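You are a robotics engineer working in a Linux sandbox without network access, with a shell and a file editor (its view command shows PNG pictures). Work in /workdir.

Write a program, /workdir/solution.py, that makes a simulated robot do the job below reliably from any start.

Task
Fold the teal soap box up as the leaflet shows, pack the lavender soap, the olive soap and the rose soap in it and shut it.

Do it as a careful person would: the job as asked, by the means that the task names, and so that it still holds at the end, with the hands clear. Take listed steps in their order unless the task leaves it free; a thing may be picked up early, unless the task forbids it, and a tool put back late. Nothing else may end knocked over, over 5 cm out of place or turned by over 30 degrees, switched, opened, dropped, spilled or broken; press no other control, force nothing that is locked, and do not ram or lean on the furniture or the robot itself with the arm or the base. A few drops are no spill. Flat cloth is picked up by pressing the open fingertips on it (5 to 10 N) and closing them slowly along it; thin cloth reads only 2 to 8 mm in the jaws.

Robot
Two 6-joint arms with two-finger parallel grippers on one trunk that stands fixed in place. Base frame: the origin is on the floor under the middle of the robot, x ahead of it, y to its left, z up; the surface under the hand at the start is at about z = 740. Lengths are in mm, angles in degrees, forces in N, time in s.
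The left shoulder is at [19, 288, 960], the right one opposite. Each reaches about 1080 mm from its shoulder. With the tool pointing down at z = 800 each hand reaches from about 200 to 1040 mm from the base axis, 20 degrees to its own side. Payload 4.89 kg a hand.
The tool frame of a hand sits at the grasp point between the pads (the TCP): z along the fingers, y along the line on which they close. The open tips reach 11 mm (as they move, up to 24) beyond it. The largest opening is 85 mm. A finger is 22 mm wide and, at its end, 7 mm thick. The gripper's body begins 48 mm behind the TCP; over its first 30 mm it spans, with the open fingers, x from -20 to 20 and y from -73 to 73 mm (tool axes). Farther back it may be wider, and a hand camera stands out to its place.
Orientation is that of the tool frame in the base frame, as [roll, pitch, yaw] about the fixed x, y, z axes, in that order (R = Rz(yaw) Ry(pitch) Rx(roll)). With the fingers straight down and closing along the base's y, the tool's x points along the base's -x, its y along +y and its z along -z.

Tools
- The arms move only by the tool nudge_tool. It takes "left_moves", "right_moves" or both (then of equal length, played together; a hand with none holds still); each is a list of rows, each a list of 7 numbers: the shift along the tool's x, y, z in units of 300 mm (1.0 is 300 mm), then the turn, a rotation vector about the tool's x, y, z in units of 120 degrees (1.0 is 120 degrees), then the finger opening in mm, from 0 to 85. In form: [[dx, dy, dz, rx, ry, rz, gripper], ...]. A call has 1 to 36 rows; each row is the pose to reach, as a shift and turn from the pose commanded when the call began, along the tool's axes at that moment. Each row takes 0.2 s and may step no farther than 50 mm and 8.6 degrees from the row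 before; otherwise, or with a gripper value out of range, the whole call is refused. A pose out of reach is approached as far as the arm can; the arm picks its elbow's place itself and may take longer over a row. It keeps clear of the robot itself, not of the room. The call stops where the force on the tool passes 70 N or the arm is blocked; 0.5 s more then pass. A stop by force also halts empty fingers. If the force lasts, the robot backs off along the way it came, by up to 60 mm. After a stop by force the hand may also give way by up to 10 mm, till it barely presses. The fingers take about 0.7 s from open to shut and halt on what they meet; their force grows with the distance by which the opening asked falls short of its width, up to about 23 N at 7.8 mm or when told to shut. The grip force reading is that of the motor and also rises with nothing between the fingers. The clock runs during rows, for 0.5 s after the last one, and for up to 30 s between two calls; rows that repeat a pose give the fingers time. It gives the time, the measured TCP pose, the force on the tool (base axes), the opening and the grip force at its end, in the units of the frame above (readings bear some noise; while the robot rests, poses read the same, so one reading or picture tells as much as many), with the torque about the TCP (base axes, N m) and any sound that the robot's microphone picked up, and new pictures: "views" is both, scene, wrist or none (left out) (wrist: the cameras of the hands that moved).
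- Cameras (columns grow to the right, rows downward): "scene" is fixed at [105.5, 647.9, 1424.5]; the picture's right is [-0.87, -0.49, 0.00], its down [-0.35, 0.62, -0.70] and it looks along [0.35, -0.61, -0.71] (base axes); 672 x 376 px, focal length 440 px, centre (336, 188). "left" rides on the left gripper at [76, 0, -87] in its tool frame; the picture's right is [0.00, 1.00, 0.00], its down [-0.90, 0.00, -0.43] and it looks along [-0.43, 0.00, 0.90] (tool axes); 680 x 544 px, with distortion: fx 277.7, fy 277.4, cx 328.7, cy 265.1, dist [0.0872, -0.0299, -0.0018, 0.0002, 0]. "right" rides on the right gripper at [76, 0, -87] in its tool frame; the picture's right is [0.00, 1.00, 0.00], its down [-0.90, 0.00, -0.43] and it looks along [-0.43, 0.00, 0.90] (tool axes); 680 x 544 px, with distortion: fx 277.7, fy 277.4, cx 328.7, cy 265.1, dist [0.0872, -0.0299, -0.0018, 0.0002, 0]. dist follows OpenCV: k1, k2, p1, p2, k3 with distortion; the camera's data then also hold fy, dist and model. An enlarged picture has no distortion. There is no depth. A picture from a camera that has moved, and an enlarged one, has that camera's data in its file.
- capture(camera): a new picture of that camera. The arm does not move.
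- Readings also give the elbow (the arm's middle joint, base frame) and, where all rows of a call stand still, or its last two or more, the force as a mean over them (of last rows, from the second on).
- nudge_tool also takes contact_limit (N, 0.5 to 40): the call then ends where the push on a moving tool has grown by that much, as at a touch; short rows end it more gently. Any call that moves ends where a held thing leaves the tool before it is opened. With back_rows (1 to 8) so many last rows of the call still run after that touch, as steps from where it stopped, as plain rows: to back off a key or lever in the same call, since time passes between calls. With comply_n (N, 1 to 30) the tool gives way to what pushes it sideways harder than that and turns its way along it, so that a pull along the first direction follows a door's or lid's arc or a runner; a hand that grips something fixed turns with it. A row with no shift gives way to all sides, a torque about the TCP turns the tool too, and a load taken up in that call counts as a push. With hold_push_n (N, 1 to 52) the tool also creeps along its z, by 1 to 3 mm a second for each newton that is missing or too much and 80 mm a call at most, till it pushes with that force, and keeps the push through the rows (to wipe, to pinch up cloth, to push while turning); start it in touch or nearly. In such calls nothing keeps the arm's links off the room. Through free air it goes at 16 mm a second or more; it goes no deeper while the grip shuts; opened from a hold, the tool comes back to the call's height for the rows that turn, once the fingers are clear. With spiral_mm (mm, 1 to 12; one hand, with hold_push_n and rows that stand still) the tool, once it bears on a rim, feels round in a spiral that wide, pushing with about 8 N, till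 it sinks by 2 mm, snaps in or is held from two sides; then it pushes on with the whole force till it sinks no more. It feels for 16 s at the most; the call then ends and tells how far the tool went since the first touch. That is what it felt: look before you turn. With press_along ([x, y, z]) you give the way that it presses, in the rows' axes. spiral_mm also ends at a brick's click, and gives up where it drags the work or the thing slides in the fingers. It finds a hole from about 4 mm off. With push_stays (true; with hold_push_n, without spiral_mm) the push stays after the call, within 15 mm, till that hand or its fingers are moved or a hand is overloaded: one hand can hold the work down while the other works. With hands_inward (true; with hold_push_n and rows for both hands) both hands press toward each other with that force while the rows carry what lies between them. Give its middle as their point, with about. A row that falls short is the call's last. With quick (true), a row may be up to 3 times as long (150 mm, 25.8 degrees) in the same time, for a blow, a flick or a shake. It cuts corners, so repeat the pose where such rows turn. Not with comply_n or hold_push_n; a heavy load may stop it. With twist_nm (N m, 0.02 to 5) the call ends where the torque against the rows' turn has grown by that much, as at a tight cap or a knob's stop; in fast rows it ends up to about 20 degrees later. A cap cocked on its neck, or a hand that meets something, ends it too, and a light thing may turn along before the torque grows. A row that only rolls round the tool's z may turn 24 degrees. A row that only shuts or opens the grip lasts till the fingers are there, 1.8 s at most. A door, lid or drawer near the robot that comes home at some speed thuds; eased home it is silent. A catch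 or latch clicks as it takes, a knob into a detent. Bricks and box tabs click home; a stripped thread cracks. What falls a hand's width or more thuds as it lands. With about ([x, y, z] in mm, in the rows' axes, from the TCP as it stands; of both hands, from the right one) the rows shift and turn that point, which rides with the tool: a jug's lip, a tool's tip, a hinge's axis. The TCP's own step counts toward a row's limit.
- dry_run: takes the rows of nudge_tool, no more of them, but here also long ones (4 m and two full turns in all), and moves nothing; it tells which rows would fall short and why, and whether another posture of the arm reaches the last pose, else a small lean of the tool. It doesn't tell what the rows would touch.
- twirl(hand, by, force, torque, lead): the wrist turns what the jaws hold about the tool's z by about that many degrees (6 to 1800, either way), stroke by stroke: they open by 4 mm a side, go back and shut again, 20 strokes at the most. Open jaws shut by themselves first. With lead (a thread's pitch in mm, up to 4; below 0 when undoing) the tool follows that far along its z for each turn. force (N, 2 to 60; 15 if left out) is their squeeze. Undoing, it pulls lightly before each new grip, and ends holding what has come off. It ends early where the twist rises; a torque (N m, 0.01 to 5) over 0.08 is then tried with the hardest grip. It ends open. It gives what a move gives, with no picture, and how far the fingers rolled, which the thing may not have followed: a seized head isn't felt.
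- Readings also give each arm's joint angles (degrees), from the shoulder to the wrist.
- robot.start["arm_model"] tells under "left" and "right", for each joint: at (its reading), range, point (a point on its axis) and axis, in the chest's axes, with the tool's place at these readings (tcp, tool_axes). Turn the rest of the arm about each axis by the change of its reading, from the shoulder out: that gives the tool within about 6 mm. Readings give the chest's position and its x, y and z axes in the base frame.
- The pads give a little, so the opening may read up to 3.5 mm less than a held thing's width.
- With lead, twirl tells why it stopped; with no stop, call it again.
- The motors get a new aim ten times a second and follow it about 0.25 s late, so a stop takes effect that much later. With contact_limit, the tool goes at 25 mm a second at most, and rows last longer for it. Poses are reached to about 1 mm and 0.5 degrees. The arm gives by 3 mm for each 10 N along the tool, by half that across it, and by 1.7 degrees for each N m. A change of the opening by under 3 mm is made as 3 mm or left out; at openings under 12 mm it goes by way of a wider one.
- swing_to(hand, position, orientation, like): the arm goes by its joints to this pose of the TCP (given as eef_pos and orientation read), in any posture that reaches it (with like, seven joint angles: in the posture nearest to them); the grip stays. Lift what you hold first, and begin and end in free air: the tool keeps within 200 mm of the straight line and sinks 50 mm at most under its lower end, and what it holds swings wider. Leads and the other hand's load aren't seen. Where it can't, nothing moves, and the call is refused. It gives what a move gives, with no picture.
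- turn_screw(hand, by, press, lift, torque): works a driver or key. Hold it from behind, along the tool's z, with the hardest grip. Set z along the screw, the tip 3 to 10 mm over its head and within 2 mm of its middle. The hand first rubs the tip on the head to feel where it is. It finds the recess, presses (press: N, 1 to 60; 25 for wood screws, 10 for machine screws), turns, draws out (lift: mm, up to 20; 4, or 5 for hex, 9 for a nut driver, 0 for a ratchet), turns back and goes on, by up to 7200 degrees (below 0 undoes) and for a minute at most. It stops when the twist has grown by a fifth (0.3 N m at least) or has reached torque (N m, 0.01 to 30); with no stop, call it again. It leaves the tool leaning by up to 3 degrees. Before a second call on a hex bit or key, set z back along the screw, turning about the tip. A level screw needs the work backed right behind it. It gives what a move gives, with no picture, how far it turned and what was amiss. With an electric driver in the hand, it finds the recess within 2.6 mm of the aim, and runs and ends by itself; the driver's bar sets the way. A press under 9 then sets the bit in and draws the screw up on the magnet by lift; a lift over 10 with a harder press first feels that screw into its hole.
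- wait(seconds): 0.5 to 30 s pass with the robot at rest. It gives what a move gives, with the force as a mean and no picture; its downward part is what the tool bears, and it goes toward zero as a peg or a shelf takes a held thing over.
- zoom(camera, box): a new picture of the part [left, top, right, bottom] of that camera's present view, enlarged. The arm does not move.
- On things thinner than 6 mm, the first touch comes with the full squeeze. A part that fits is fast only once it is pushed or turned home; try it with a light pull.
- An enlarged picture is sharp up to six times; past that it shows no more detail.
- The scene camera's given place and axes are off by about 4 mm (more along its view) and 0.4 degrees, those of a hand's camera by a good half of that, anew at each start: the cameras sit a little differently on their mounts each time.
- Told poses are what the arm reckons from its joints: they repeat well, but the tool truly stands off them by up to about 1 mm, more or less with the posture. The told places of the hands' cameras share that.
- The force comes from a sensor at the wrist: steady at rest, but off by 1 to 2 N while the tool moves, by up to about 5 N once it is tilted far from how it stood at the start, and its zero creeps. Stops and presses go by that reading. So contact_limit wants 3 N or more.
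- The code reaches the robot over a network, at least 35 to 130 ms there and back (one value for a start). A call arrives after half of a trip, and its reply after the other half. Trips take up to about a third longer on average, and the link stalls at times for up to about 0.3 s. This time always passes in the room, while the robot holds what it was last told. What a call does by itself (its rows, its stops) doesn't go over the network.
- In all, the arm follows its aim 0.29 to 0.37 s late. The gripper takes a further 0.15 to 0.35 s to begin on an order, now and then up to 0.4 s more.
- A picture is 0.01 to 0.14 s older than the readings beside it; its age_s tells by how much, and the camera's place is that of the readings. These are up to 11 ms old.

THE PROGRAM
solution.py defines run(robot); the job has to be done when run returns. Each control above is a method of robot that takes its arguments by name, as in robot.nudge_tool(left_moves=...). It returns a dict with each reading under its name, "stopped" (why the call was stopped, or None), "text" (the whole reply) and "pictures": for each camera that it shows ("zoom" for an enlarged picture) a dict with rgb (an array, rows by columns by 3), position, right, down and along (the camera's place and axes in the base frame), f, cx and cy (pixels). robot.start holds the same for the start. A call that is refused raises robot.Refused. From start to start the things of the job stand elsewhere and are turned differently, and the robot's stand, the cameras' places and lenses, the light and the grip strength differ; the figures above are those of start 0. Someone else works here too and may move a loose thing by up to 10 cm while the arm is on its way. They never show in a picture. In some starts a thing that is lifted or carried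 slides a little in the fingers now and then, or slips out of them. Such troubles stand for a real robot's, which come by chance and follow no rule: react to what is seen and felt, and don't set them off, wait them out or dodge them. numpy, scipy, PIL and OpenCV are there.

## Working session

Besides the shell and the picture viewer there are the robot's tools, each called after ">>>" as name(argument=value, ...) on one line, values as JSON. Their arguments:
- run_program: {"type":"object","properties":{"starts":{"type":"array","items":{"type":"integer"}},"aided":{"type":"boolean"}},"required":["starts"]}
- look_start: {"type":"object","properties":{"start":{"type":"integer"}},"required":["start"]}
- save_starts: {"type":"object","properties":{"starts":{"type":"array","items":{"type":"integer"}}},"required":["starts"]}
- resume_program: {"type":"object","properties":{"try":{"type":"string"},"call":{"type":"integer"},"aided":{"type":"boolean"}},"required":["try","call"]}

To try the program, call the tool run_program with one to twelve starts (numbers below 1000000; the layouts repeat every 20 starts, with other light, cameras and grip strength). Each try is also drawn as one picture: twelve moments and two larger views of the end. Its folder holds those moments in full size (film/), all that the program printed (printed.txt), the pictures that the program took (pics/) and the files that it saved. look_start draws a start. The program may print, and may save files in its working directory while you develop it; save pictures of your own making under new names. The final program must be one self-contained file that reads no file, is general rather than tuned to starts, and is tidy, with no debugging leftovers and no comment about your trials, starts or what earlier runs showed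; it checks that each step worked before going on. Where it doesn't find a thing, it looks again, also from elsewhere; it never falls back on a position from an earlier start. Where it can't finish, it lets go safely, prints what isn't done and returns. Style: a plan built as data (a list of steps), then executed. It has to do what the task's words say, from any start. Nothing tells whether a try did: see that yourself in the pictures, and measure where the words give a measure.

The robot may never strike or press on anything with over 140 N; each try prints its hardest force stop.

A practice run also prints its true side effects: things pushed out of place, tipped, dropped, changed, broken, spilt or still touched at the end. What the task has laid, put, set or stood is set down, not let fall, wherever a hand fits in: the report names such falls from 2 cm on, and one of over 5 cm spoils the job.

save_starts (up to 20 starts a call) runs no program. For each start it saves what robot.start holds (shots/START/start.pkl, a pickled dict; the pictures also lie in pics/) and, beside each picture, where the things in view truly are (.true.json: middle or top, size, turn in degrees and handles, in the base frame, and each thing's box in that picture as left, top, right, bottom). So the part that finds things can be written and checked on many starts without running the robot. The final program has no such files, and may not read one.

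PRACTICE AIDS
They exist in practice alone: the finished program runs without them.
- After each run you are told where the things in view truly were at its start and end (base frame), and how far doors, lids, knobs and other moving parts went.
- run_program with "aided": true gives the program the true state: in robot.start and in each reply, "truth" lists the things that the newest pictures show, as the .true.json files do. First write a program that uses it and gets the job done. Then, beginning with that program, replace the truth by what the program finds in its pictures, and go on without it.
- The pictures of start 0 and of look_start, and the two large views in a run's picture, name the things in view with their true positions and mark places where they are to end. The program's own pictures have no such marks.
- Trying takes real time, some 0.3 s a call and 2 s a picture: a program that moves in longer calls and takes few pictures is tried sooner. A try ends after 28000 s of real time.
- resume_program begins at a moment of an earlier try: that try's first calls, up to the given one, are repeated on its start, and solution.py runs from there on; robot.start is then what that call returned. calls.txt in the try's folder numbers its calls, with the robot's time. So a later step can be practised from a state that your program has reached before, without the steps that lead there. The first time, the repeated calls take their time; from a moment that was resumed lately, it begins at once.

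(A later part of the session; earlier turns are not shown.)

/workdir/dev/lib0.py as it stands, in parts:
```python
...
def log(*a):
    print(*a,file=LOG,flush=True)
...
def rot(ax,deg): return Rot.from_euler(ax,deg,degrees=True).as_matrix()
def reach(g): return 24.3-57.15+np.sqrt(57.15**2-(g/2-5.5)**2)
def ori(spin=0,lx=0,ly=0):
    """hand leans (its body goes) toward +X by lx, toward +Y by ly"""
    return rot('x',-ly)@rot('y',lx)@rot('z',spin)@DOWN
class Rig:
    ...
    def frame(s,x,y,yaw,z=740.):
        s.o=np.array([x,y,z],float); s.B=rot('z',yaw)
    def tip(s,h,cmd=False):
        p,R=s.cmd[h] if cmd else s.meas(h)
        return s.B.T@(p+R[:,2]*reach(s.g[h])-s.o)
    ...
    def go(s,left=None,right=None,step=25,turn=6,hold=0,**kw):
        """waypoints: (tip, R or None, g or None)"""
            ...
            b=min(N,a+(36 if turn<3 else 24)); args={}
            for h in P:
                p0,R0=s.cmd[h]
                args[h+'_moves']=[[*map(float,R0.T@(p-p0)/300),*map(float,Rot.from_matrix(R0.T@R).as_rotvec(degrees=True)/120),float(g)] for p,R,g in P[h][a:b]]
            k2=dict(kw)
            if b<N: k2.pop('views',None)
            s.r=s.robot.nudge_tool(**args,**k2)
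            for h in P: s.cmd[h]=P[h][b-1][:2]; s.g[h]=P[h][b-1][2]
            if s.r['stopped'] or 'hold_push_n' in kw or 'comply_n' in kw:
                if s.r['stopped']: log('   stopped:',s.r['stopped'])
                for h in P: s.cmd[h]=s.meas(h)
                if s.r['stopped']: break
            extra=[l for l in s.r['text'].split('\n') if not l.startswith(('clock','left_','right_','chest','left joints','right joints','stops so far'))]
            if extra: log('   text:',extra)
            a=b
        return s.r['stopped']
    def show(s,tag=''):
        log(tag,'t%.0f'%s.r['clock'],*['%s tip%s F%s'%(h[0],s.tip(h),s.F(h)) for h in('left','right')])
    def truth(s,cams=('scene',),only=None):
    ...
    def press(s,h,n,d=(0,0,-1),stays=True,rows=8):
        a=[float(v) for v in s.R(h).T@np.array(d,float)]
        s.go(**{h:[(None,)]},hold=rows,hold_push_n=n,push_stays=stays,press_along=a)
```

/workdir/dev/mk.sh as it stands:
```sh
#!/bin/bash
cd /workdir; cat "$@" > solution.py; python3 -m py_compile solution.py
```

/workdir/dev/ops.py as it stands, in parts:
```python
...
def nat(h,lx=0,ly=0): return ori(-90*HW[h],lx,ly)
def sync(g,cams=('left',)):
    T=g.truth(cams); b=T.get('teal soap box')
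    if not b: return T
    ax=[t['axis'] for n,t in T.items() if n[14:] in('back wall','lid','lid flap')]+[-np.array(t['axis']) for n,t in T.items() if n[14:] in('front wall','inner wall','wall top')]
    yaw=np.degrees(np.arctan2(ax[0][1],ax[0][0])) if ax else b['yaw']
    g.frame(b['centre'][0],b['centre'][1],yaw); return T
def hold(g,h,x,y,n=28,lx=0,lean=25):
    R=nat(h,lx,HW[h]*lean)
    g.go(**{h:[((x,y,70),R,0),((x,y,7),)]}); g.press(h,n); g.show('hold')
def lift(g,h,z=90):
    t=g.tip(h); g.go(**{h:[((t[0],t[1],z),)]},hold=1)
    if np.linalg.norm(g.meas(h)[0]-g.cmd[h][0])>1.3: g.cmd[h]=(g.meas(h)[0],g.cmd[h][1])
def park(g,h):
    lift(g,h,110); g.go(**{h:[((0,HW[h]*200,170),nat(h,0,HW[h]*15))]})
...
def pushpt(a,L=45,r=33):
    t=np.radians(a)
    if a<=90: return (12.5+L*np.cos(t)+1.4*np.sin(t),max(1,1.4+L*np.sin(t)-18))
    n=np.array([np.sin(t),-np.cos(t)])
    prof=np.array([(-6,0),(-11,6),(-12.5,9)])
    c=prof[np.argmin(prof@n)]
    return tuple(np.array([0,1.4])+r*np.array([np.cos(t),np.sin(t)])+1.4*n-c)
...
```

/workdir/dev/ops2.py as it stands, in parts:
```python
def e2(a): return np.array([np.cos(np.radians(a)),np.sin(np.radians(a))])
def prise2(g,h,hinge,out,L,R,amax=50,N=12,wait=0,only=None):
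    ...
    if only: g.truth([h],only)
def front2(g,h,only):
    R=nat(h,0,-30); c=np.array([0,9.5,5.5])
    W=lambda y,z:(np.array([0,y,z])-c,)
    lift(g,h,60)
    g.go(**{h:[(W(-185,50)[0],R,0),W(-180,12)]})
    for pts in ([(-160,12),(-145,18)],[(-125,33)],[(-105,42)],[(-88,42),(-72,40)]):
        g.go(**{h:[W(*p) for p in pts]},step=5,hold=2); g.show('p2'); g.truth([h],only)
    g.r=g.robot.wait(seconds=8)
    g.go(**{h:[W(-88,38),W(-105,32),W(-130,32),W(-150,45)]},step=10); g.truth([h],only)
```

```bash
cd /workdir; cat > dev/last.sh <<'EOF'
#!/bin/bash
d=$(ls -d /workdir/runs/* | tail -1); [ -n "$1" ] && d=$(ls -d /workdir/runs/$1* | tail -1)
echo $d; grep -v 'changed by as much' $d/log.txt | sed "s/  */ /g; s/'//g; s/\[ /[/g" | cut -c1-200; tail -3 $d/printed.txt | cut -c1-200
EOF
dev/last.sh
```

```text
/workdir/runs/017_start10
hold t216 l tip[-0.6 0.3 7. ] F[-4.6 1.4 24.5] r tip[-0.6 -199.4 171.1] F[-0.6 0.5 -1.2]
edge t228 l tip[-0.2 0.4 6.9] F[-4.3 2.3 27.8] r tip[0.7 -171.5 -0.4] F[-0.7 -13.8 2.4]
arc t235 l tip[-0.2 0.8 6.7] F[-3.3 3.7 27.4] r tip[1.1 -144.3 42.9] F[-2.8 -9.9 9.9]
 {iw: 15.0, wt: 49.0, fw: -0.0, ls: 75.8, rs: 77.0, lfe: 91.8, rfe: 90.9} ([450.0, -35.0, 741.0], -1.0, 0)
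 {iw: 1.0, wt: 26.9, fw: 0.0, ls: 75.8, rs: 77.0, lfe: 91.8, rfe: 90.9} ([450.0, -35.0, 741.0], -1.0, 0)
p2 t256 l tip[0.1 0.8 6.7] F[-2.9 3.4 27.4] r tip[0.4 -155.1 12.5] F[-0.8 -0.8 -0.7]
 {iw: 2.8, wt: 33.0, fw: 4.2, ls: 75.8, rs: 77.0, lfe: 91.8, rfe: 90.9} ([450.0, -35.0, 741.0], -1.0, 0)
p2 t258 l tip[0.1 0.7 6.7] F[-2.8 3.6 27.4] r tip[0.6 -136. 27.4] F[0.1 -5.8 -0.2]
 {iw: 6.6, wt: 47.5, fw: 13.1, ls: 75.8, rs: 77.0, lfe: 91.8, rfe: 90.9} ([450.0, -35.0, 741.0], -1.0, 0)
p2 t260 l tip[0.1 0.8 6.7] F[-2.8 3.5 27.4] r tip[1. -116.2 36.7] F[-0.5 -5.3 0.5]
 {iw: 8.6, wt: 78.9, fw: 22.7, rfe: 90.9, lfe: 91.8, ls: 75.8, rs: 77.0} ([450.0, -35.0, 741.0], -1.0, 0)
p2 t263 l tip[0.2 0.8 6.7] F[-2.7 3.5 27.4] r tip[0.4 -82.2 35.7] F[-0.3 -4.4 2.5]
 {iw: 7.6, wt: 124.9, fw: 18.2, rfe: 92.4, lfe: 92.4, ls: 75.9, rs: 77.1} ([450.0, -35.0, 741.0], -1.0, 0)
 {iw: 1.5, wt: 73.9, fw: 7.7, ls: 75.9, rs: 77.1, lfe: 91.8, rfe: 91.0} ([450.0, -35.0, 741.0], -1.0, 0)
hold t282 l tip[0.3 44.9 8. ] F[-4.9 0.4 24.4] r tip[1.2 -159.5 130.2] F[-0.7 0.1 -0.6]
 {ls: 75.9, rs: 77.1, iw: 1.5, lfe: 91.8, wt: 73.9, rfe: 91.0, fw: 7.7} ([451.0, -35.0, 741.0], -2.0, 0)
```

```bash
cd /workdir
python3 - <<'EOF'
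s=open('dev/ops2.py').read()
s=s[:s.index('def front2')]+'''
def front2(g,h,only):
    R=nat(h,0,-30); c=np.array([0,9.5,5.5])
    W=lambda y,z:(np.array([0,y,z])-c,)
    A=lambda a,r=61:(-71.5-r*e2(a)[0],1.4+r*e2(a)[1])
    lift(g,h,60)
    g.go(**{h:[(W(-185,50)[0],R,0),W(-180,12)]})
    for pts in ([(-160,12),(-145,16),A(24,62)],[A(a) for a in(32,40,48,56,64)],[A(a,60) for a in(72,80,88,96,105)]):
        g.go(**{h:[W(*p) for p in pts]},step=5,hold=2); g.show('p2'); g.truth([h],only)
    g.r=g.robot.wait(seconds=8)
    g.go(**{h:[W(*A(a,60)) for a in (90,75,60,45)]+[W(-140,50)]},step=10); g.truth([h],only)
PROF=np.array([(0,0),(6,0),(11,6),(12.5,9)])
def qpt(a,b,c,d):
    psi=a+b+c; U=lambda t:np.array([-1,1])*e2(t)
    n=U(psi-90); k=PROF[np.argmin(PROF@n)]
    return np.array([-71.5,1.4])+45.1*U(a)+6.6*U(a+b)+d*U(psi)+1.4*n-k
def front3(g,h,only):
    R=ori(0,0,0)
    def W(q,op): return ((0,q[0]-op/2,q[1]),R,op)
    q=qpt(35,28,2,28)
    g.go(**{h:[W((q[0]-10,120),48),W((q[0]-10,q[1]),48)]})
    g.go(**{h:[W(qpt(a,30+(a-45)/45*8,8,29),48) for a in np.linspace(45,90,7)]},step=5,hold=2); g.show('A'); g.truth([h],only)
    g.go(**{h:[W(qpt(90,b,10,28),48) for b in np.linspace(45,90,6)]},step=4,hold=2); g.show('B'); g.truth([h],only)
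    for cs in ((20,30,40),(50,60,70),(80,90)):
        P=[]
        for c in cs:
            q=qpt(90,90,c,28+c/90*8); P.append(W(q,q[0]+73+8*max(0,(50-c)/30)))
        g.go(**{h:P},step=2,hold=3); g.show('C%d'%c); log(g.r[h+'_gripper_width'],g.r[h+'_grip_force']); g.truth([h],only)
    g.go(**{h:[((0,-68.2,9),R,0)]},hold=5); g.show('sq'); log(g.r[h+'_gripper_width'],g.r[h+'_grip_force']); g.truth([h],only)
    g.go(**{h:[((0,-68.2,9),R,30)]},hold=5); g.truth([h],only)
'''
open('dev/ops2.py','w').write(s)
EOF
cat > dev/e3.py <<'EOF'
def run(robot):
    g=Rig(robot); g.frame(449.5,-35.3,-1)
    h='right'; only=('fw','wt','iw','rs','ls','rfe','lfe')
    lift(g,'left',30); hold(g,'left',0,0)
    prise2(g,h,(0,-119),(0,-1),48,ori(0,0,0),amax=65,N=14,wait=8)
    front2(g,h,only)
    lift(g,h,130)
    lift(g,'left',30); hold(g,'left',0,45,lean=32)
    sync(g,['left'])
    front3(g,h,only)
    lift(g,h,130); park(g,h); lift(g,'left',150)
    g.truth(['left','right'],only)
EOF
dev/mk.sh dev/lib0.py dev/ops.py dev/ops2.py dev/e3.py
```

```text
(no output)
```

>>> resume_program(try="013_start10", call=65, aided=true)

```text
start 10: the program ran to its end; ended at 323 s after 50 calls; force stops 0; side effects: none; picture: runs/018_start10/film.png
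truly, at the start (base frame, mm): teal soap box middle [445.0, -35.0, 741.0], turned 0.0 degrees; lavender soap middle [360.0, -290.0, 749.0], turned 50.0 degrees; teal soap box inside top [445.0, -33.0, 743.0], turned 0.0 degrees; olive soap middle [611.0, -320.0, 749.0], turned 108.0 degrees; rose soap middle [611.0, -222.0, 749.0], turned -158.0 degrees; teal soap box right back ear middle [570.0, 58.0, 741.0], turned to 0.0 degrees (shut 90.0, open 0.0); box leaflet middle [745.0, 173.0, 873.0], turned -97.0 degrees; teal soap box right lid wing middle [561.0, 151.0, 741.0], turned to 0.0 degrees (shut 90.0, open 0.0); teal soap box right side middle [570.0, -36.0, 741.0], turned to 0.0 degrees (shut 90.0, open 0.0); teal soap box back wall middle [446.0, 60.0, 741.0], turned to -0.0 degrees (shut 90.0, open 0.0); teal soap box lid middle [447.0, 149.0, 741.0], turned to -0.0 degrees (shut 90.0, open 0.0); teal soap box lid flap middle [448.0, 233.0, 741.0], turned to 0.0 degrees (shut 90.0, open 0.0); teal soap box right front ear middle [569.0, -132.0, 741.0], turned to -0.0 degrees (shut 90.0, open 0.0); teal soap box front wall middle [445.0, -129.0, 741.0], turned to -0.0 degrees (shut 90.0, open 0.0); teal soap box left back ear middle [322.0, 60.0, 741.0], turned to 0.0 degrees (shut 90.0, open 0.0); teal soap box left lid wing middle [333.0, 152.0, 741.0], turned to 0.0 degrees (shut 90.0, open 0.0)
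truly, at the end (base frame, mm): teal soap box middle [452.0, -35.0, 741.0], turned -2.0 degrees; lavender soap middle [360.0, -290.0, 749.0], turned 50.0 degrees; teal soap box inside top [452.0, -34.0, 743.0], turned -2.0 degrees; olive soap middle [611.0, -320.0, 749.0], turned 108.0 degrees; rose soap middle [611.0, -222.0, 749.0], turned -158.0 degrees; teal soap box left back ear middle [377.0, 34.0, 765.0], turned to 91.1 degrees (shut 90.0, open 0.0); teal soap box right back ear middle [530.0, 31.0, 765.0], turned to 89.8 degrees (shut 90.0, open 0.0); teal soap box back wall middle [454.0, 59.0, 742.0], turned to 0.0 degrees (shut 90.0, open 0.0); teal soap box wall top middle [450.0, -104.0, 787.0], turned to 75.5 degrees (shut 90.0, open 0.0); teal soap box left side middle [350.0, -33.0, 764.0], turned to 88.5 degrees (shut 90.0, open 0.0); teal soap box right side middle [554.0, -38.0, 764.0], turned to 88.5 degrees (shut 90.0, open 0.0); teal soap box inner wall middle [450.0, -100.0, 766.0], turned to 103.3 degrees (shut 90.0, open 0.0); teal soap box front wall middle [450.0, -107.0, 764.0], turned to 89.6 degrees (shut 90.0, open 0.0); teal soap box left front ear middle [376.0, -102.0, 765.0], turned to 89.6 degrees (shut 90.0, open 0.0); teal soap box right front ear middle [523.0, -106.0, 765.0], turned to 89.6 degrees (shut 90.0, open 0.0); teal soap box lid middle [457.0, 148.0, 742.0], turned to -0.0 degrees (shut 90.0, open 0.0)
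truly, parts that move: teal soap box right back ear turns from 90 (shut) to 0 (open) degrees: 0 at the start, 0 to 89.8 on the way, 89.8 at the end; teal soap box right lid wing turns from 90 (shut) to 0 (open) degrees: 0 at the start, 0 to 0 on the way, 0 at the end; teal soap box right side turns from 90 (shut) to 0 (open) degrees: 0 at the start, 0 to 91.8 on the way, 88.5 at the end; teal soap box back wall turns from 90 (shut) to 0 (open) degrees: -0 at the start, -0 to 0.1 on the way, 0 at the end; teal soap box lid turns from 90 (shut) to 0 (open) degrees: -0 at the start, -0 to -0 on the way, -0 at the end; teal soap box lid flap turns from 90 (shut) to 0 (open) degrees: 0 at the start, 0 to 0 on the way, 0 at the end; teal soap box right front ear turns from 90 (shut) to 0 (open) degrees: -0 at the start, -0 to 113.2 on the way, 89.6 at the end; teal soap box front wall turns from 90 (shut) to 0 (open) degrees: -0 at the start, -0 to 92.4 on the way, 89.6 at the end
```

```bash
cd /workdir; dev/last.sh | sed 's/l tip[^r]*r tip/r/'
```

```text
/workdir/runs/018_start10
hold t216 r[-0.6 -199.4 171.1] F[-0.6 0.5 -1.2]
edge t228 r[0.7 -171.5 -0.4] F[-0.7 -13.8 2.4]
arc t235 r[1.1 -144.3 42.9] F[-2.8 -9.9 9.9]
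p2 t256 r[0.6 -137.8 20.8] F[-0.8 -2.3 -1.1]
 {iw: 6.5, wt: 43.5, fw: 9.9, ls: 75.8, rs: 77.0, lfe: 91.8, rfe: 90.9} ([450.0, -35.0, 741.0], -1.0, 0)
p2 t260 r[0.8 -108.7 51.6] F[-0.5 -3.6 0.4]
 {iw: 5.8, wt: 42.8, fw: 49.9, rfe: 90.9, lfe: 91.8, ls: 75.8, rs: 77.0} ([450.0, -35.0, 741.0], -1.0, 0)
p2 t263 r[1.4 -65.4 55.7] F[-0.9 -1.6 3.5]
 {wt: 41.2, iw: 5.6, fw: 91.7, rfe: 100.1, lfe: 101.0, ls: 76.0, rs: 77.2} ([450.0, -35.0, 741.0], -1.0, 0)
 {iw: 1.5, wt: 27.4, fw: 52.3, ls: 76.0, rs: 77.2, lfe: 91.8, rfe: 91.0} ([450.0, -35.0, 741.0], -1.0, 0)
hold t282 r[1. -149.9 129.7] F[-1.2 0.1 -1.1]
 {lbe: 91.1, rbe: 89.8, iw: 1.5, ls: 76.0, rs: 77.2, wt: 27.4, fw: 52.3, lfe: 91.8, rfe: 91.0} ([451.0, -35.0, 741.0], -1.0, 0)
A t294 r[0.5 -77.6 72.7] F[-0.6 -1.8 0.2]
 {iw: 4.1, wt: 36.7, fw: 92.4, lfe: 99.8, rfe: 99.9, ls: 77.0, rs: 77.2} ([451.0, -35.0, 741.0], -2.0, 0)
B t298 r[0.8 -59. 46.5] F[-0.9 2.9 8.6]
 {wt: 75.2, iw: 12.4, fw: 91.5, lfe: 113.6, rfe: 113.2, ls: 86.2, rs: 86.2} ([452.0, -35.0, 741.0], -2.0, 0)
C40 t301 r[0.9 -55.8 38.3] F[-5.4 -1.6 26.6]
42.4 18.8
 {wt: 89.0, iw: 13.6, fw: 87.1, lfe: 108.7, rfe: 108.2, ls: 91.8, rs: 91.7} ([452.0, -35.0, 741.0], -2.0, 0)
C70 t305 r[0.8 -55.7 36. ] F[-11.9 9.5 51.9]
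42.0 31.0
 {wt: 86.4, iw: 19.1, fw: 87.0, lfe: 106.6, rfe: 106.4, ls: 91.8, rs: 91.8} ([452.0, -35.0, 741.0], -2.0, 0)
 stopped: stopped in row 7 (right hand): the held thing left the tool; the commanded pose is now the measured one
C90 t308 r[0.3 -69.1 10.9] F[-6.5 15.3 28.8]
10.4 1.1
 {iw: 104.1, fw: 89.6, wt: 74.7, lfe: 89.9, rfe: 89.9, ls: 88.4, rs: 88.4} ([452.0, -36.0, 741.0], -2.0, 0)
sq t310 r[0.5 -69.5 10.4] F[-1. -5.9 3.7]
9.2 36.5
 {iw: 105.1, fw: 90.0, wt: 75.2, lfe: 89.6, rfe: 89.6, ls: 88.5, rs: 88.6} ([452.0, -36.0, 741.0], -2.0, 0)
 {iw: 103.3, fw: 89.6, wt: 75.5, lfe: 89.6, rfe: 89.6, ls: 88.5, rs: 88.5} ([452.0, -36.0, 741.0], -2.0, 0)
 {wt: 75.5, ls: 88.5, rs: 88.5, iw: 103.3, fw: 89.6, lfe: 89.6, rfe: 89.6} ([452.0, -35.0, 741.0], -2.0, 0)
```

```bash
cd /workdir
for r in 008 009 010 011; do dev/last.sh $r | sed 's/l tip[^r]*r tip/r/' | grep -E 'rs|runs' | cut -c1-130 | tail -9; done; grep -i -E 'sound|click|heard' runs/018_start10/calls.txt | head; tail -12 runs/018_start10/calls.txt | cut -c1-200
```

```text
/workdir/runs/008_start10
/workdir/runs/009_start10
 {rs: 89.8} ([445.0, -36.0, 741.0], -1.0, 0)
 {rs: 117.9} ([445.0, -36.0, 741.0], -1.0, 0)
 {rs: 61.4} ([445.0, -36.0, 741.0], -1.0, 0)
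 {rs: 89.6} ([445.0, -36.0, 741.0], -1.0, 0)
 {rs: 140.0, rfe: -11.3, rbe: -11.3} ([445.0, -36.0, 741.0], -1.0, 0)
 {rs: 74.7, rfe: -1.2, rbe: -1.1} ([445.0, -36.0, 741.0], -1.0, 0)
 {rs: 151.5, rfe: -44.3, rbe: -44.3} ([445.0, -36.0, 741.0], -1.0, 0)
 {rs: 84.1, rfe: -29.1, rbe: -29.2} ([445.0, -36.0, 741.0], -1.0, 0)
 {rs: 84.1, rfe: -29.1, rbe: -29.1} ([445.0, -36.0, 741.0], -1.0, 0)
 {rs: 49.3} ([445.0, -36.0, 741.0], -1.0, 0)
 {rs: 89.1} ([445.0, -36.0, 741.0], -1.0, 0)
 {rs: 50.2} ([445.0, -36.0, 741.0], -1.0, 0)
 {rs: 88.7} ([445.0, -36.0, 741.0], -1.0, 0)
 {rs: 51.2} ([445.0, -36.0, 741.0], -1.0, 0)
 {rs: 51.2} ([445.0, -36.0, 741.0], -1.0, 0)
 {rs: 128.2} ([445.0, -36.0, 741.0], -1.0, 0)
 {rs: 76.2} ([445.0, -36.0, 741.0], -1.0, 0)
 {rs: 76.2} ([445.0, -36.0, 741.0], -1.0, 0)
104 307.9 s nudge_tool
105 308.0 s capture
106 310.0 s nudge_tool
107 310.1 s capture
108 313.5 s nudge_tool
109 313.6 s capture
110 315.7 s nudge_tool
111 316.9 s nudge_tool
112 320.8 s nudge_tool
113 323.0 s nudge_tool
114 323.1 s capture
115 323.2 s capture
```

```bash
cd /workdir; ls runs/018_start10/pics | tail -6; python3 -c "
from PIL import Image
import glob
f=sorted(glob.glob('runs/018_start10/pics/*.png'))
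im=[Image.open(x) for x in (f[-2],f[-1])]
o=Image.new('RGB',(1360,544))
for i,x in enumerate(im): o.paste(x,(680*i,0))
o.save('/tmp/a.png')"
```

```text
143_right.json
143_right.png
148_left.json
148_left.png
149_right.json
149_right.png
```

View /tmp/a.png

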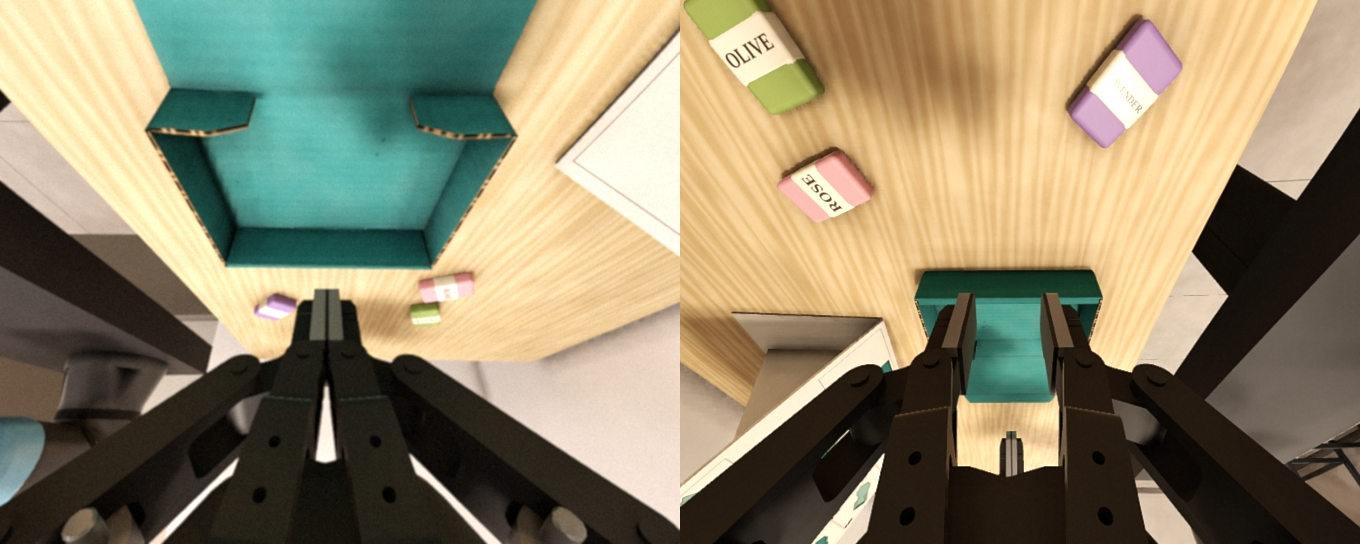

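```bash
cd /workdir
python3 - <<'EOF'
s=open('dev/lib0.py').read()
a=s.index("            if s.r['stopped'] or 'hold_push_n'"); b=s.index("            extra=["); c=s.index("            a=b\n")
ex="""            extra=[l for l in s.r['text'].split('\\n') if not l.startswith(('clock','left_','right_','chest','left joints','right joints','stops so far','stopped'))]
            if extra: log('   text:',extra)
"""
s=s[:a]+ex+s[a:b]+s[c:]
open('dev/lib0.py','w').write(s)
EOF
cat > dev/ops3.py <<'EOF'
def flat_fold(g,h,hinge,out,L,R,amax,only):
    prise2(g,h,hinge,out,L,R,amax=60,N=12,wait=3)
    H=np.array([*hinge,0.]); O=np.array([*out,0.])
    def W(a):
        u,z=pushpt(a,L,L-11); return (H+O*u+[0,0,z],)
    g.go(**{h:[(H+O*(L+22)+[0,0,1],)]+[W(a) for a in np.linspace(20,amax,20)]},step=8,hold=2); g.show('over'); g.truth([h],only)
    g.r=g.robot.wait(seconds=8)
    g.go(**{h:[W(a) for a in np.linspace(amax,65,8)]},step=12)
    lift(g,h); g.truth([h],only)
def about(p,c,a):
    c=np.array([0,*c]); return c+rot('x',a)@(np.array(p,float)-c)
def lid_lift(g,h,only,fl=95):
    R=ori(0,0,90-fl); p=about((0,249.7+12,1.4),(249.7,1.4),fl)
    g.go(**{h:[(p+[0,0,70],R,24),(p,)]}); g.go(**{h:[(p,R,0)]},hold=4); log(g.r[h+'_gripper_width'])
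    g.go(**{h:[(about(p,(71.5,1.4),a),rot('x',a)@R) for a in np.linspace(4,48,12)]},hold=2); g.show('lifted'); g.truth([h],only)
    g.r=g.robot.wait(seconds=6)
    g.go(**{h:[(about(p,(71.5,1.4),a),rot('x',a)@R) for a in np.linspace(48,26,5)]},hold=1)
    g.go(**{h:[(g.tip(h,True),None,24)]},hold=3)
    g.go(**{h:[(g.tip(h,True)-g.R(h)[:,2]*60,)]}); g.truth([h],only)
def lidpt(D,E,d,lean,h='left'):
    psi=D+E; P=np.array([71.5,1.4])+45.2*e2(D)+d*e2(psi); n=e2(psi-90); P=P+1.4*n
    R=nat(h,0,lean); t=-e2(90-lean); x=e2(-lean)
    cs=[s*7*x-4*t for s in(1,-1)]; c=min(cs,key=lambda c:c@n)-4*n
    return (np.array([0,*(P-c)]),R,0)
def back_up(g,h,only):
    g.go(**{h:[((0,310,170),nat(h,0,40),0),((0,300,45),)]})
    g.go(**{h:[((0,250,45),),lidpt(30,0,110,40),lidpt(40,0,110,40),lidpt(50,2,110,40)]},step=10,hold=2); g.show('50'); g.truth([h],only)
    g.go(**{h:[lidpt(D,6,110,40-(D-50)*.4) for D in np.linspace(55,92,8)]},step=10,hold=2); g.show('92'); g.truth([h],only)
    g.r=g.robot.wait(seconds=8)
    g.go(**{h:[lidpt(D,0,110,40-(D-50)*.4) for D in np.linspace(92,45,8)]+[((0,290,130),),((0,290,260),)]},step=15); g.truth([h],only)
EOF
cat > dev/e3.py <<'EOF'
def run(robot):
    g=Rig(robot); g.frame(452,-35.5,-2)
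    only=('fw','wt','iw','rs','ls')
    g.go(right=[((0,-68,110),nat('right',0,0),0),((0,-68,55),)]); g.press('right',20,rows=12); g.show('seat'); g.truth(['left'],only)
    lift(g,'right',110); g.truth(['left'],only)
    only=('rlw','llw','lf','lid','bw','rbe','lbe')
    g.go(left=[((0,280,150),nat('left'))])
    g.go(right=[((0,135,110),nat('right',0,-25))])
    hold(g,'right',-15,135); flat_fold(g,'left',(97,200),(1,0),36.6,nat('left'),154,only)
    lift(g,'right',30); hold(g,'right',15,135); flat_fold(g,'left',(-97,200),(-1,0),36.6,nat('left'),154,only)
    g.go(left=[((0,300,110),ori(0))]); sync(g,['left'])
    flat_fold(g,'left',(0,249.7),(0,1),36.3,ori(0),160,only)
    lift(g,'right',100); hold(g,'right',0,-15); sync(g,['left'])
    lid_lift(g,'left',only); back_up(g,'left',only)
    park(g,'right'); sync(g,['left','right'])
EOF
dev/mk.sh dev/lib0.py dev/ops.py dev/ops2.py dev/ops3.py dev/e3.py
```

```text
(no output)
```

>>> resume_program(try="018_start10", call=115, aided=true)

```text
start 10: the program ran to its end; ended at 544 s after 89 calls; force stops 0; side effects: none; picture: runs/019_start10/film.png
truly, at the start (base frame, mm): teal soap box middle [445.0, -35.0, 741.0], turned 0.0 degrees; lavender soap middle [360.0, -290.0, 749.0], turned 50.0 degrees; teal soap box inside top [445.0, -33.0, 743.0], turned 0.0 degrees; olive soap middle [611.0, -320.0, 749.0], turned 108.0 degrees; rose soap middle [611.0, -222.0, 749.0], turned -158.0 degrees; teal soap box right back ear middle [570.0, 58.0, 741.0], turned to 0.0 degrees (shut 90.0, open 0.0); box leaflet middle [745.0, 173.0, 873.0], turned -97.0 degrees; teal soap box right lid wing middle [561.0, 151.0, 741.0], turned to 0.0 degrees (shut 90.0, open 0.0); teal soap box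 right side middle [570.0, -36.0, 741.0], turned to 0.0 degrees (shut 90.0, open 0.0); teal soap box back wall middle [446.0, 60.0, 741.0], turned to -0.0 degrees (shut 90.0, open 0.0); teal soap box lid middle [447.0, 149.0, 741.0], turned to -0.0 degrees (shut 90.0, open 0.0); teal soap box lid flap middle [448.0, 233.0, 741.0], turned to 0.0 degrees (shut 90.0, open 0.0); teal soap box right front ear middle [569.0, -132.0, 741.0], turned to -0.0 degrees (shut 90.0, open 0.0); teal soap box front wall middle [445.0, -129.0, 741.0], turned to -0.0 degrees (shut 90.0, open 0.0); teal soap box left back ear middle [322.0, 60.0, 741.0], turned to 0.0 degrees (shut 90.0, open 0.0); teal soap box left lid wing middle [333.0, 152.0, 741.0], turned to 0.0 degrees (shut 90.0, open 0.0)
truly, at the end (base frame, mm): teal soap box middle [453.0, -36.0, 741.0], turned -2.0 degrees; lavender soap middle [360.0, -290.0, 749.0], turned 50.0 degrees; teal soap box inside top [453.0, -34.0, 743.0], turned -2.0 degrees; olive soap middle [611.0, -320.0, 749.0], turned 108.0 degrees; rose soap middle [611.0, -222.0, 749.0], turned -158.0 degrees; teal soap box wall top middle [451.0, -104.0, 787.0], turned to 84.3 degrees (shut 90.0, open 0.0); teal soap box front wall middle [450.0, -108.0, 764.0], turned to 89.4 degrees (shut 90.0, open 0.0); teal soap box inner wall middle [451.0, -101.0, 765.0], turned to 94.8 degrees (shut 90.0, open 0.0); teal soap box lid flap middle [462.0, 205.0, 797.0], turned to 92.8 degrees (shut 90.0, open 0.0); teal soap box left front ear middle [377.0, -102.0, 765.0], turned to 89.6 degrees (shut 90.0, open 0.0); teal soap box right front ear middle [524.0, -107.0, 765.0], turned to 89.6 degrees (shut 90.0, open 0.0); teal soap box lid middle [459.0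, 145.0, 765.0], turned to -0.7 degrees (shut 90.0, open 0.0); teal soap box left lid wing middle [362.0, 147.0, 782.0], turned to 89.0 degrees (shut 90.0, open 0.0); teal soap box right lid wing middle [558.0, 140.0, 782.0], turned to 85.4 degrees (shut 90.0, open 0.0); teal soap box left side middle [351.0, -32.0, 764.0], turned to 88.9 degrees (shut 90.0, open 0.0); teal soap box right side middle [555.0, -40.0, 764.0], turned to 88.9 degrees (shut 90.0, open 0.0)
truly, parts that move: teal soap box right back ear turns from 90 (shut) to 0 (open) degrees: 0 at the start, 0 to 89.8 on the way, 89.8 at the end; teal soap box right lid wing turns from 90 (shut) to 0 (open) degrees: 0 at the start, 0 to 143.9 on the way, 85.4 at the end; teal soap box right side turns from 90 (shut) to 0 (open) degrees: 0 at the start, 0 to 91.8 on the way, 88.9 at the end; teal soap box back wall turns from 90 (shut) to 0 (open) degrees: -0 at the start, -0.1 to 38.7 on the way, 12.7 at the end; teal soap box lid turns from 90 (shut) to 0 (open) degrees: -0 at the start, -0.7 to 12.6 on the way, -0.7 at the end; teal soap box lid flap turns from 90 (shut) to 0 (open) degrees: 0 at the start, 0 to 155.6 on the way, 92.8 at the end; teal soap box right front ear turns from 90 (shut) to 0 (open) degrees: -0 at the start, -0 to 113.2 on the way, 89.6 at the end; teal soap box front wall turns from 90 (shut) to 0 (open) degrees: -0 at the start, -0 to 92.4 on the way, 89.4 at the end
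```

```bash
cd /workdir; dev/last.sh
```

```text
/workdir/runs/019_start10
 text: [heard: click, click]
seat t329 l tip[-2.5 43.8 139.5] F[0.5 -0.1 -1.4] r tip[0.1 -67. 47.9] F[-3.1 -0.3 17.2]
 {wt: 84.3, iw: 94.8, fw: 90.4, ls: 88.9, rs: 88.9} ([452.0, -35.0, 741.0], -2.0, 0)
 {wt: 84.3, iw: 94.7, fw: 89.4, ls: 88.9, rs: 88.9} ([452.0, -35.0, 742.0], -2.0, 0)
hold t340 l tip[0.6 279.8 149.1] F[0.4 -0.9 -0.6] r tip[-15.2 134.7 6.6] F[-5.4 -2.3 24.2]
edge t352 l tip[136.8 200.3 1.1] F[11.5 -1.1 -0.8] r tip[-15.3 134.8 6.6] F[-6.5 -2.3 29. ]
arc t359 l tip[121. 200.5 30. ] F[9.4 0.9 5. ] r tip[-15.3 134.9 6.6] F[-6.2 -1.9 28.8]
over t372 l tip[82.8 200.8 15.3] F[4.3 -0.1 1.8] r tip[-15.3 134.9 6.6] F[-6.2 -1.7 28.8]
 {rlw: 143.0, bw: -0.1, lid: 0.1, lbe: 91.1, rbe: 89.8, lf: 0.0, llw: 0.1} ([452.0, -35.0, 742.0], -1.0, 0)
 {bw: -0.1, lid: 0.1, lbe: 91.1, rlw: 85.4, rbe: 89.8, llw: 0.1, lf: 0.0} ([452.0, -35.0, 742.0], -1.0, 0)
hold t390 l tip[126.9 200.6 90.1] F[0.5 -0.6 -0.4] r tip[15.2 134.7 6.4] F[-6. -3.2 23.9]
edge t402 l tip[-139.1 200.1 -0.1] F[-11.3 1. 5.4] r tip[16.7 134.9 6.6] F[-2.6 -2.2 26.3]
arc t408 l tip[-121.6 200.6 30.1] F[-11.1 4.8 7.5] r tip[17.3 135. 6.7] F[0.4 -1.3 27.9]
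over t421 l tip[-81. 199.6 14.1] F[-3.2 0.4 2. ] r tip[17.4 135.1 6.5] F[0. -1.3 28.1]
 {llw: 149.2, bw: -0.1, lid: 0.1, rbe: 89.8, rlw: 85.4, lbe: 91.1, lf: 0.0} ([453.0, -35.0, 742.0], -2.0, 0)
 {bw: -0.1, lid: 0.1, rbe: 89.8, llw: 89.0, rlw: 85.4, lbe: 91.1, lf: 0.0} ([453.0, -35.0, 742.0], -2.0, 0)
 {rbe: 89.8, rlw: 85.4, lbe: 91.1, llw: 89.0, rs: 88.9, ls: 88.9, iw: 94.7, wt: 84.3} ([453.0, -35.0, 742.0], -2.0, 0)
edge t447 l tip[0.8 291.7 -0.2] F[-0.3 11. 2.7] r tip[17.1 134.5 6.5] F[-0.2 -1.7 28.2]
arc t454 l tip[0.7 274.9 30.2] F[-1.1 8.9 5.9] r tip[17.1 134. 6.4] F[-0. -3.3 28.2]
over t467 l tip[0.8 233. 12.1] F[-1.4 3.8 3.4] r tip[17.1 134. 6.4] F[-0.1 -3.1 28.4]
 {lf: 155.0, bw: -0.1, lid: 0.1, rbe: 89.8, rlw: 85.4, lbe: 91.1, llw: 89.0} ([453.0, -36.0, 742.0], -2.0, 0)
 {bw: -0.1, lid: 0.1, rbe: 89.8, lf: 92.7, rlw: 85.4, lbe: 91.1, llw: 89.0} ([453.0, -36.0, 742.0], -2.0, 0)
hold t486 l tip[0.8 278.3 90.1] F[0.2 -0.4 -0.8] r tip[-1.4 -15.3 6.6] F[-5.5 -1.8 23.6]
 {iw: 94.7, fw: 89.4, wt: 84.3, lfe: 89.6, lf: 92.7, ls: 88.9, rs: 88.9, lbe: 91.1, rbe: 89.8} ([452.0, -36.0, 741.0], -2.0, 0)
2.8
lifted t494 l tip[0.3 181.5 140.1] F[0.1 2.7 1.1] r tip[-0.2 -14.2 6.6] F[-6.1 -1.7 28.8]
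 {lf: 92.1, lid: 12.6, bw: 38.6, llw: 89.0, rlw: 85.4} ([452.0, -36.0, 741.0], -2.0, 0)
 {lf: 92.8, lbe: 91.1, bw: 14.3, rbe: 89.8, lid: -0.6} ([453.0, -36.0, 741.0], -2.0, 0)
50 t518 l tip[0.4 174.5 111.3] F[0.5 1. -1.1] r tip[0.4 -14.4 6.5] F[-4.8 -1.9 28.5]
 {lf: 92.8, lid: -0.7, lbe: 91.1, bw: 12.7} ([453.0, -36.0, 741.0], -2.0, 0)
92 t523 l tip[0.7 64.4 148.6] F[0.4 0.8 -0.5] r tip[0.5 -14.4 6.5] F[-4.8 -1.8 28.5]
 {lbe: 91.1, bw: 12.7, rbe: 89.8, lid: -0.7} ([453.0, -36.0, 741.0], -2.0, 0)
 {lbe: 91.1, bw: 12.7, rbe: 89.8, lid: -0.7} ([453.0, -36.0, 741.0], -2.0, 0)
 {wt: 84.3, fw: 89.4, iw: 94.8, lf: 92.8, lfe: 89.6, rfe: 89.6, lid: -0.7, llw: 89.0, rlw: 85.4, ls: 88.9, rs: 88.9} ([453.0, -36.0, 741.0], -2.0, 0)
```

```bash
cd /workdir
cat >> dev/ops3.py <<'EOF'
def soap(g,h,t,X):
    p=g.B.T@(np.array(t['centre'])-g.o); s=(t['yaw']-np.degrees(np.arctan2(g.B[1,0],g.B[0,0])))%180-90
    dz=reach(60)-reach(68)
    g.go(**{h:[((p[0],p[1],90),ori(s),85),((p[0],p[1],10),)]})
    g.go(**{h:[((p[0],p[1],4-dz),None,60)]},hold=5); log('grip',g.r[h+'_gripper_width'])
    g.go(**{h:[((p[0],p[1],62),),((X,0,62),ori(0)),((X,0,12),)]},step=25,turn=7)
    g.go(**{h:[((X,0,0),)]},contact_limit=4,step=2); g.show('set')
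    t=g.tip(h,True)
    g.go(**{h:[(t+[0,0,reach(60)-reach(78)],None,78)]},hold=3); g.go(**{h:[((X,0,90),)]})
def wing_raise(g,h,only,D0=12.7,s=-1):
    p=np.array([s*97,198,16.]); R=nat(h,0,45); c=(71.5,1.4)
    W=lambda a,dr=0,op=None:(about(p+[0,dr,0],c,a),rot('x',a)@R,op)
    a=W(D0,0,20)
    g.go(**{h:[(a[0]+[0,30,130],a[1],20),(a[0]-a[1][:,2]*50,),a]}); g.go(**{h:[W(D0,0,0)]},hold=4); log(g.r[h+'_gripper_width'])
    g.go(**{h:[W(a,2) for a in np.linspace(D0+4,50,9)]},hold=2); g.show('50'); g.truth([h],only)
    g.go(**{h:[W(a,2) for a in np.linspace(55,95,9)]},hold=2); g.show('95'); g.truth([h],only)
    g.r=g.robot.wait(seconds=8)
    g.go(**{h:[W(a,1) for a in np.linspace(90,52,8)]},hold=1)
    g.go(**{h:[W(52,0,20)]},hold=3)
    g.go(**{h:[(g.tip(h,True)-g.R(h)[:,2]*90,)]}); g.truth([h],only)
def shut(g,h,only):
    g.go(**{h:[((0,150,280),nat(h,0,10),0),((0,270,250),nat(h,0,30)),((0,270,110),nat(h,0,45))]})
    ln=lambda psi: np.interp(psi,[45,90,180],[45,25,15])
    P=lambda D,E,d=105: lidpt(D,E,d,ln(D+E))
    g.go(**{h:[P(40,0)]+[P(D,5) for D in np.linspace(50,90,6)]},step=10,hold=2); g.show('D90'); g.truth(['right'],only)
    g.go(**{h:[P(90,E) for E in np.linspace(10,40,5)]},step=10,hold=2); g.show('E40'); g.truth(['right'],only)
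    R=g.R('right'); lift(g,'right',12)
    g.go(right=[(g.tip('right',True)-R[:,2]*75,),((0,-120,75),),((0,-100,25),)]); g.show('out'); g.truth(['right'],only)
    for a,b in((45,60),(65,72),(75,82),(85,92)):
        g.go(**{h:[P(90,E) for E in np.linspace(a,b,4)]},step=5,hold=2); g.show('E%d'%b); g.truth(['right'],only)
    g.press(h,15,rows=12); g.show('press'); g.truth(['right'],only)
    g.r=g.robot.wait(seconds=8)
    t=g.tip(h); g.go(**{h:[(t+[0,0,10],)]},step=3,hold=2); g.truth(['right'],only)
    g.go(**{h:[(t+[0,0,120],)]},step=10,hold=2); g.truth(['right',h],only)
EOF
cat > dev/e3.py <<'EOF'
def run(robot):
    g=Rig(robot); g.frame(453,-36,-2)
    only=('rlw','llw','lf','lid','bw','rbe','lbe')
    T=g.truth(['right','scene'],only)
    for n,X in(('lavender soap',-55),('rose soap',55),('olive soap',0)): soap(g,'right',T[n],X)
    hold(g,'right',0,-48+33) if 0 else None
    R=nat('right',0,-25); g.go(right=[((27.5,-50,90),R,0)]); 
    g.go(right=[((0,-10,60),R,0),((0,-10,26),)]); g.press('right',20); g.show('hold')
    wing_raise(g,'left',only); shut(g,'left',only)
EOF
dev/mk.sh dev/lib0.py dev/ops.py dev/ops2.py dev/ops3.py dev/e3.py; sed -i "s/R=g.R('right'); lift(g,'right',12)/R=g.R('right'); lift(g,'right',32)/; s/R\[:,2\]\*75,),((0,-120,75)/R[:,2]*45,),((0,-120,70)/" solution.py dev/ops3.py; tail -1 runs/019_start10/calls.txt
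```

```text
204 544.0 s capture
```

>>> resume_program(try="019_start10", call=204, aided=true)

```text
start 10: the program ran to its end; ended at 676 s after 60 calls; force stops 1, the hardest at 70 N; side effects: none; picture: runs/020_start10/film.png
truly, at the start (base frame, mm): teal soap box middle [445.0, -35.0, 741.0], turned 0.0 degrees; lavender soap middle [360.0, -290.0, 749.0], turned 50.0 degrees; teal soap box inside top [445.0, -33.0, 743.0], turned 0.0 degrees; olive soap middle [611.0, -320.0, 749.0], turned 108.0 degrees; rose soap middle [611.0, -222.0, 749.0], turned -158.0 degrees; teal soap box right back ear middle [570.0, 58.0, 741.0], turned to 0.0 degrees (shut 90.0, open 0.0); box leaflet middle [745.0, 173.0, 873.0], turned -97.0 degrees; teal soap box right lid wing middle [561.0, 151.0, 741.0], turned to 0.0 degrees (shut 90.0, open 0.0); teal soap box right side middle [570.0, -36.0, 741.0], turned to 0.0 degrees (shut 90.0, open 0.0); teal soap box back wall middle [446.0, 60.0, 741.0], turned to -0.0 degrees (shut 90.0, open 0.0); teal soap box lid middle [447.0, 149.0, 741.0], turned to -0.0 degrees (shut 90.0, open 0.0); teal soap box lid flap middle [448.0, 233.0, 741.0], turned to 0.0 degrees (shut 90.0, open 0.0); teal soap box right front ear middle [569.0, -132.0, 741.0], turned to -0.0 degrees (shut 90.0, open 0.0); teal soap box front wall middle [445.0, -129.0, 741.0], turned to -0.0 degrees (shut 90.0, open 0.0); teal soap box left back ear middle [322.0, 60.0, 741.0], turned to 0.0 degrees (shut 90.0, open 0.0); teal soap box left lid wing middle [333.0, 152.0, 741.0], turned to 0.0 degrees (shut 90.0, open 0.0)
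truly, at the end (base frame, mm): teal soap box middle [455.0, -60.0, 741.0], turned -2.0 degrees; lavender soap middle [399.0, -58.0, 752.0], turned 88.0 degrees; olive soap middle [453.0, -60.0, 752.0], turned 89.0 degrees; rose soap middle [510.0, -61.0, 752.0], turned -91.0 degrees; teal soap box wall top middle [453.0, -128.0, 787.0], turned to 84.1 degrees (shut 90.0, open 0.0); teal soap box front wall middle [453.0, -132.0, 764.0], turned to 89.4 degrees (shut 90.0, open 0.0); teal soap box inner wall middle [453.0, -124.0, 765.0], turned to 94.9 degrees (shut 90.0, open 0.0); teal soap box left front ear middle [380.0, -126.0, 765.0], turned to 89.6 degrees (shut 90.0, open 0.0); teal soap box lid flap middle [457.0, 19.0, 911.0], turned to 82.7 degrees (shut 90.0, open 0.0); teal soap box right front ear middle [526.0, -130.0, 765.0], turned to 89.6 degrees (shut 90.0, open 0.0); teal soap box left side middle [353.0, -57.0, 764.0], turned to 89.0 degrees (shut 90.0, open 0.0); teal soap box lid middle [458.0, 39.0, 842.0], turned to 42.0 degrees (shut 90.0, open 0.0); teal soap box right side middle [557.0, -63.0, 764.0], turned to 89.0 degrees (shut 90.0, open 0.0); teal soap box left lid wing middle [360.0, 25.0, 845.0], turned to 89.0 degrees (shut 90.0, open 0.0); teal soap box right lid wing middle [556.0, 19.0, 845.0], turned to 85.5 degrees (shut 90.0, open 0.0); teal soap box left back ear middle [380.0, 10.0, 764.0], turned to 91.1 degrees (shut 90.0, open 0.0)
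truly, parts that move: teal soap box right back ear turns from 90 (shut) to 0 (open) degrees: 0 at the start, 0 to 90.1 on the way, 90.1 at the end; teal soap box right lid wing turns from 90 (shut) to 0 (open) degrees: 0 at the start, 0 to 143.9 on the way, 85.5 at the end; teal soap box right side turns from 90 (shut) to 0 (open) degrees: 0 at the start, 0 to 89 on the way, 89 at the end; teal soap box back wall turns from 90 (shut) to 0 (open) degrees: -0 at the start, -0.1 to 90.8 on the way, 90.5 at the end; teal soap box lid turns from 90 (shut) to 0 (open) degrees: -0 at the start, -2.9 to 73.7 on the way, 42 at the end; teal soap box lid flap turns from 90 (shut) to 0 (open) degrees: 0 at the start, 0 to 155.6 on the way, 82.7 at the end; teal soap box right front ear turns from 90 (shut) to 0 (open) degrees: -0 at the start, -0 to 90.5 on the way, 89.6 at the end; teal soap box front wall turns from 90 (shut) to 0 (open) degrees: -0 at the start, -0 to 90.4 on the way, 89.4 at the end
```

```bash
cd /workdir; dev/last.sh
```

```text
/workdir/runs/020_start10
 {lf: 92.8, lid: -0.7, llw: 89.0, rlw: 85.4} ([453.0, -36.0, 741.0], -2.0, 0)
grip 68.0
set t559 l tip[-1.3 288.7 259.5] F[1.7 1.1 -0.6] r tip[-55.4 -0.2 5. ] F[-0.5 0.7 -0.6]
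grip 68.0
set t575 l tip[-1.4 288.7 259.5] F[1.6 1. -0.5] r tip[54.7 -0.1 5.6] F[-0.8 0.1 0.2]
grip 68.0
set t591 l tip[-1.3 288.7 259.5] F[1. 0.4 -1.1] r tip[-0.1 0.3 4.7] F[-1. -0. 0.]
hold t603 l tip[-1.7 288.7 259.7] F[1.4 0.1 -0.9] r tip[-0.3 -10.4 25.9] F[-5. -1. 18.4]
3.2
50 t612 l tip[-96.9 142.9 109.2] F[3.2 -2.6 -7.8] r tip[-0.2 -9.5 26.8] F[-5.9 2.1 21.7]
 {llw: 89.5, lf: 92.8, lid: 1.3, bw: 47.4, lbe: 91.1, rbe: 89.8} ([453.0, -35.0, 743.0], -2.0, 1)
 text: [left hand out of reach, approached as far as the arm can: row 8 (row 8: the arm would meet the other arm; short by 6.0 mm and 2.0 degrees), the left wrist leant on something, up to 8 N]
95 t614 l tip[-96.7 63.1 130.1] F[2.1 2.3 -8.3] r tip[0.2 -9.7 26.8] F[-6.2 1.6 21.6]
 {llw: 89.6, bw: 85.1, lf: 92.8, lid: 1.1, lbe: 91.1, rbe: 89.8, rlw: 85.4} ([453.0, -35.0, 743.0], -2.0, 1)
 text: [the left wrist leant on something, up to 6 N]
 {bw: 41.7, lbe: 91.1, rbe: 89.8, llw: 89.0, lf: 92.8} ([454.0, -35.0, 741.0], -2.0, 0)
D90 t642 l tip[0. 90.9 144. ] F[0.8 0.7 -0.5] r tip[1.1 -9.8 26.1] F[-1.4 0.4 19.6]
 {lf: 92.8, lid: 5.5, bw: 83.2, llw: 89.0, rlw: 85.4} ([454.0, -35.0, 741.0], -2.0, 0)
E40 t645 l tip[0.5 35.8 134.6] F[-2.3 21.6 9.9] r tip[1.4 -11.2 26.7] F[-1.5 -10.7 18.2]
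 {lid: 25.3, lf: 83.9, bw: 90.8, llw: 89.0, rlw: 85.4} ([455.0, -36.0, 741.0], -2.0, 0)
 stopped: stopped in row 8 (right hand): the force on the tool passed its limit at 70 N (the readings are from after the stop); the commanded pose is now the measured one
out t648 l tip[-0. 30.1 130.9] F[0.4 1.2 0. ] r tip[0.3 -105.4 41.4] F[-1.1 0.5 -1. ]
 {lid: 18.5, lf: 71.8, llw: 89.0, rlw: 85.4, bw: 90.5} ([455.0, -58.0, 741.0], -2.0, 0)
E60 t651 l tip[-0.4 2.1 108. ] F[1.2 1.4 1.2] r tip[0.2 -105.8 42.6] F[-0.6 0.2 -1.1]
 {lid: 41.0, lf: 71.9, llw: 89.0, bw: 90.6, rlw: 85.4, lbe: 91.1, rbe: 90.1} ([455.0, -58.0, 741.0], -2.0, 0)
E72 t654 l tip[-0.1 -9.9 90.1] F[0.1 0.8 1.9] r tip[0.2 -105.8 42.6] F[-0.7 0.3 -1. ]
 {lid: 55.4, lf: 71.9, bw: 90.6, llw: 89.0, rlw: 86.5, lbe: 91.1, rbe: 90.1} ([455.0, -58.0, 741.0], -2.0, 0)
E82 t656 l tip[0.2 -29.9 78.9] F[0.2 0.4 2.1] r tip[0.2 -105.9 42.6] F[-0.7 -0.1 -0.9]
 {lid: 67.8, lf: 71.9, bw: 90.6, llw: 89.0, rlw: 86.9, lbe: 91.1} ([455.0, -60.0, 741.0], -2.0, 0)
E92 t658 l tip[0.7 -32.9 71.2] F[-5.6 7. 24.8] r tip[0.2 -106.3 42.4] F[0.3 -2.3 -1.1]
 {lf: 81.8, lid: 73.7, bw: 90.6, llw: 89.0, rlw: 87.0, lbe: 91.1} ([455.0, -60.0, 741.0], -2.0, 0)
press t662 l tip[0.7 -33. 71.3] F[-3.5 6.3 15.4] r tip[0.2 -106.4 42.4] F[-0.2 -2.7 -1.1]
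 {lf: 81.7, lid: 73.7, bw: 90.6, llw: 89.0, rlw: 87.0, lbe: 91.1} ([455.0, -60.0, 741.0], -2.0, 0)
 {lf: 82.6, lid: 70.9, bw: 90.5, llw: 89.0, rlw: 87.0, lbe: 91.1} ([455.0, -60.0, 741.0], -2.0, 0)
 {lf: 82.7, lid: 42.0, llw: 89.0, rlw: 85.5, lbe: 91.1} ([455.0, -60.0, 741.0], -2.0, 0)
```

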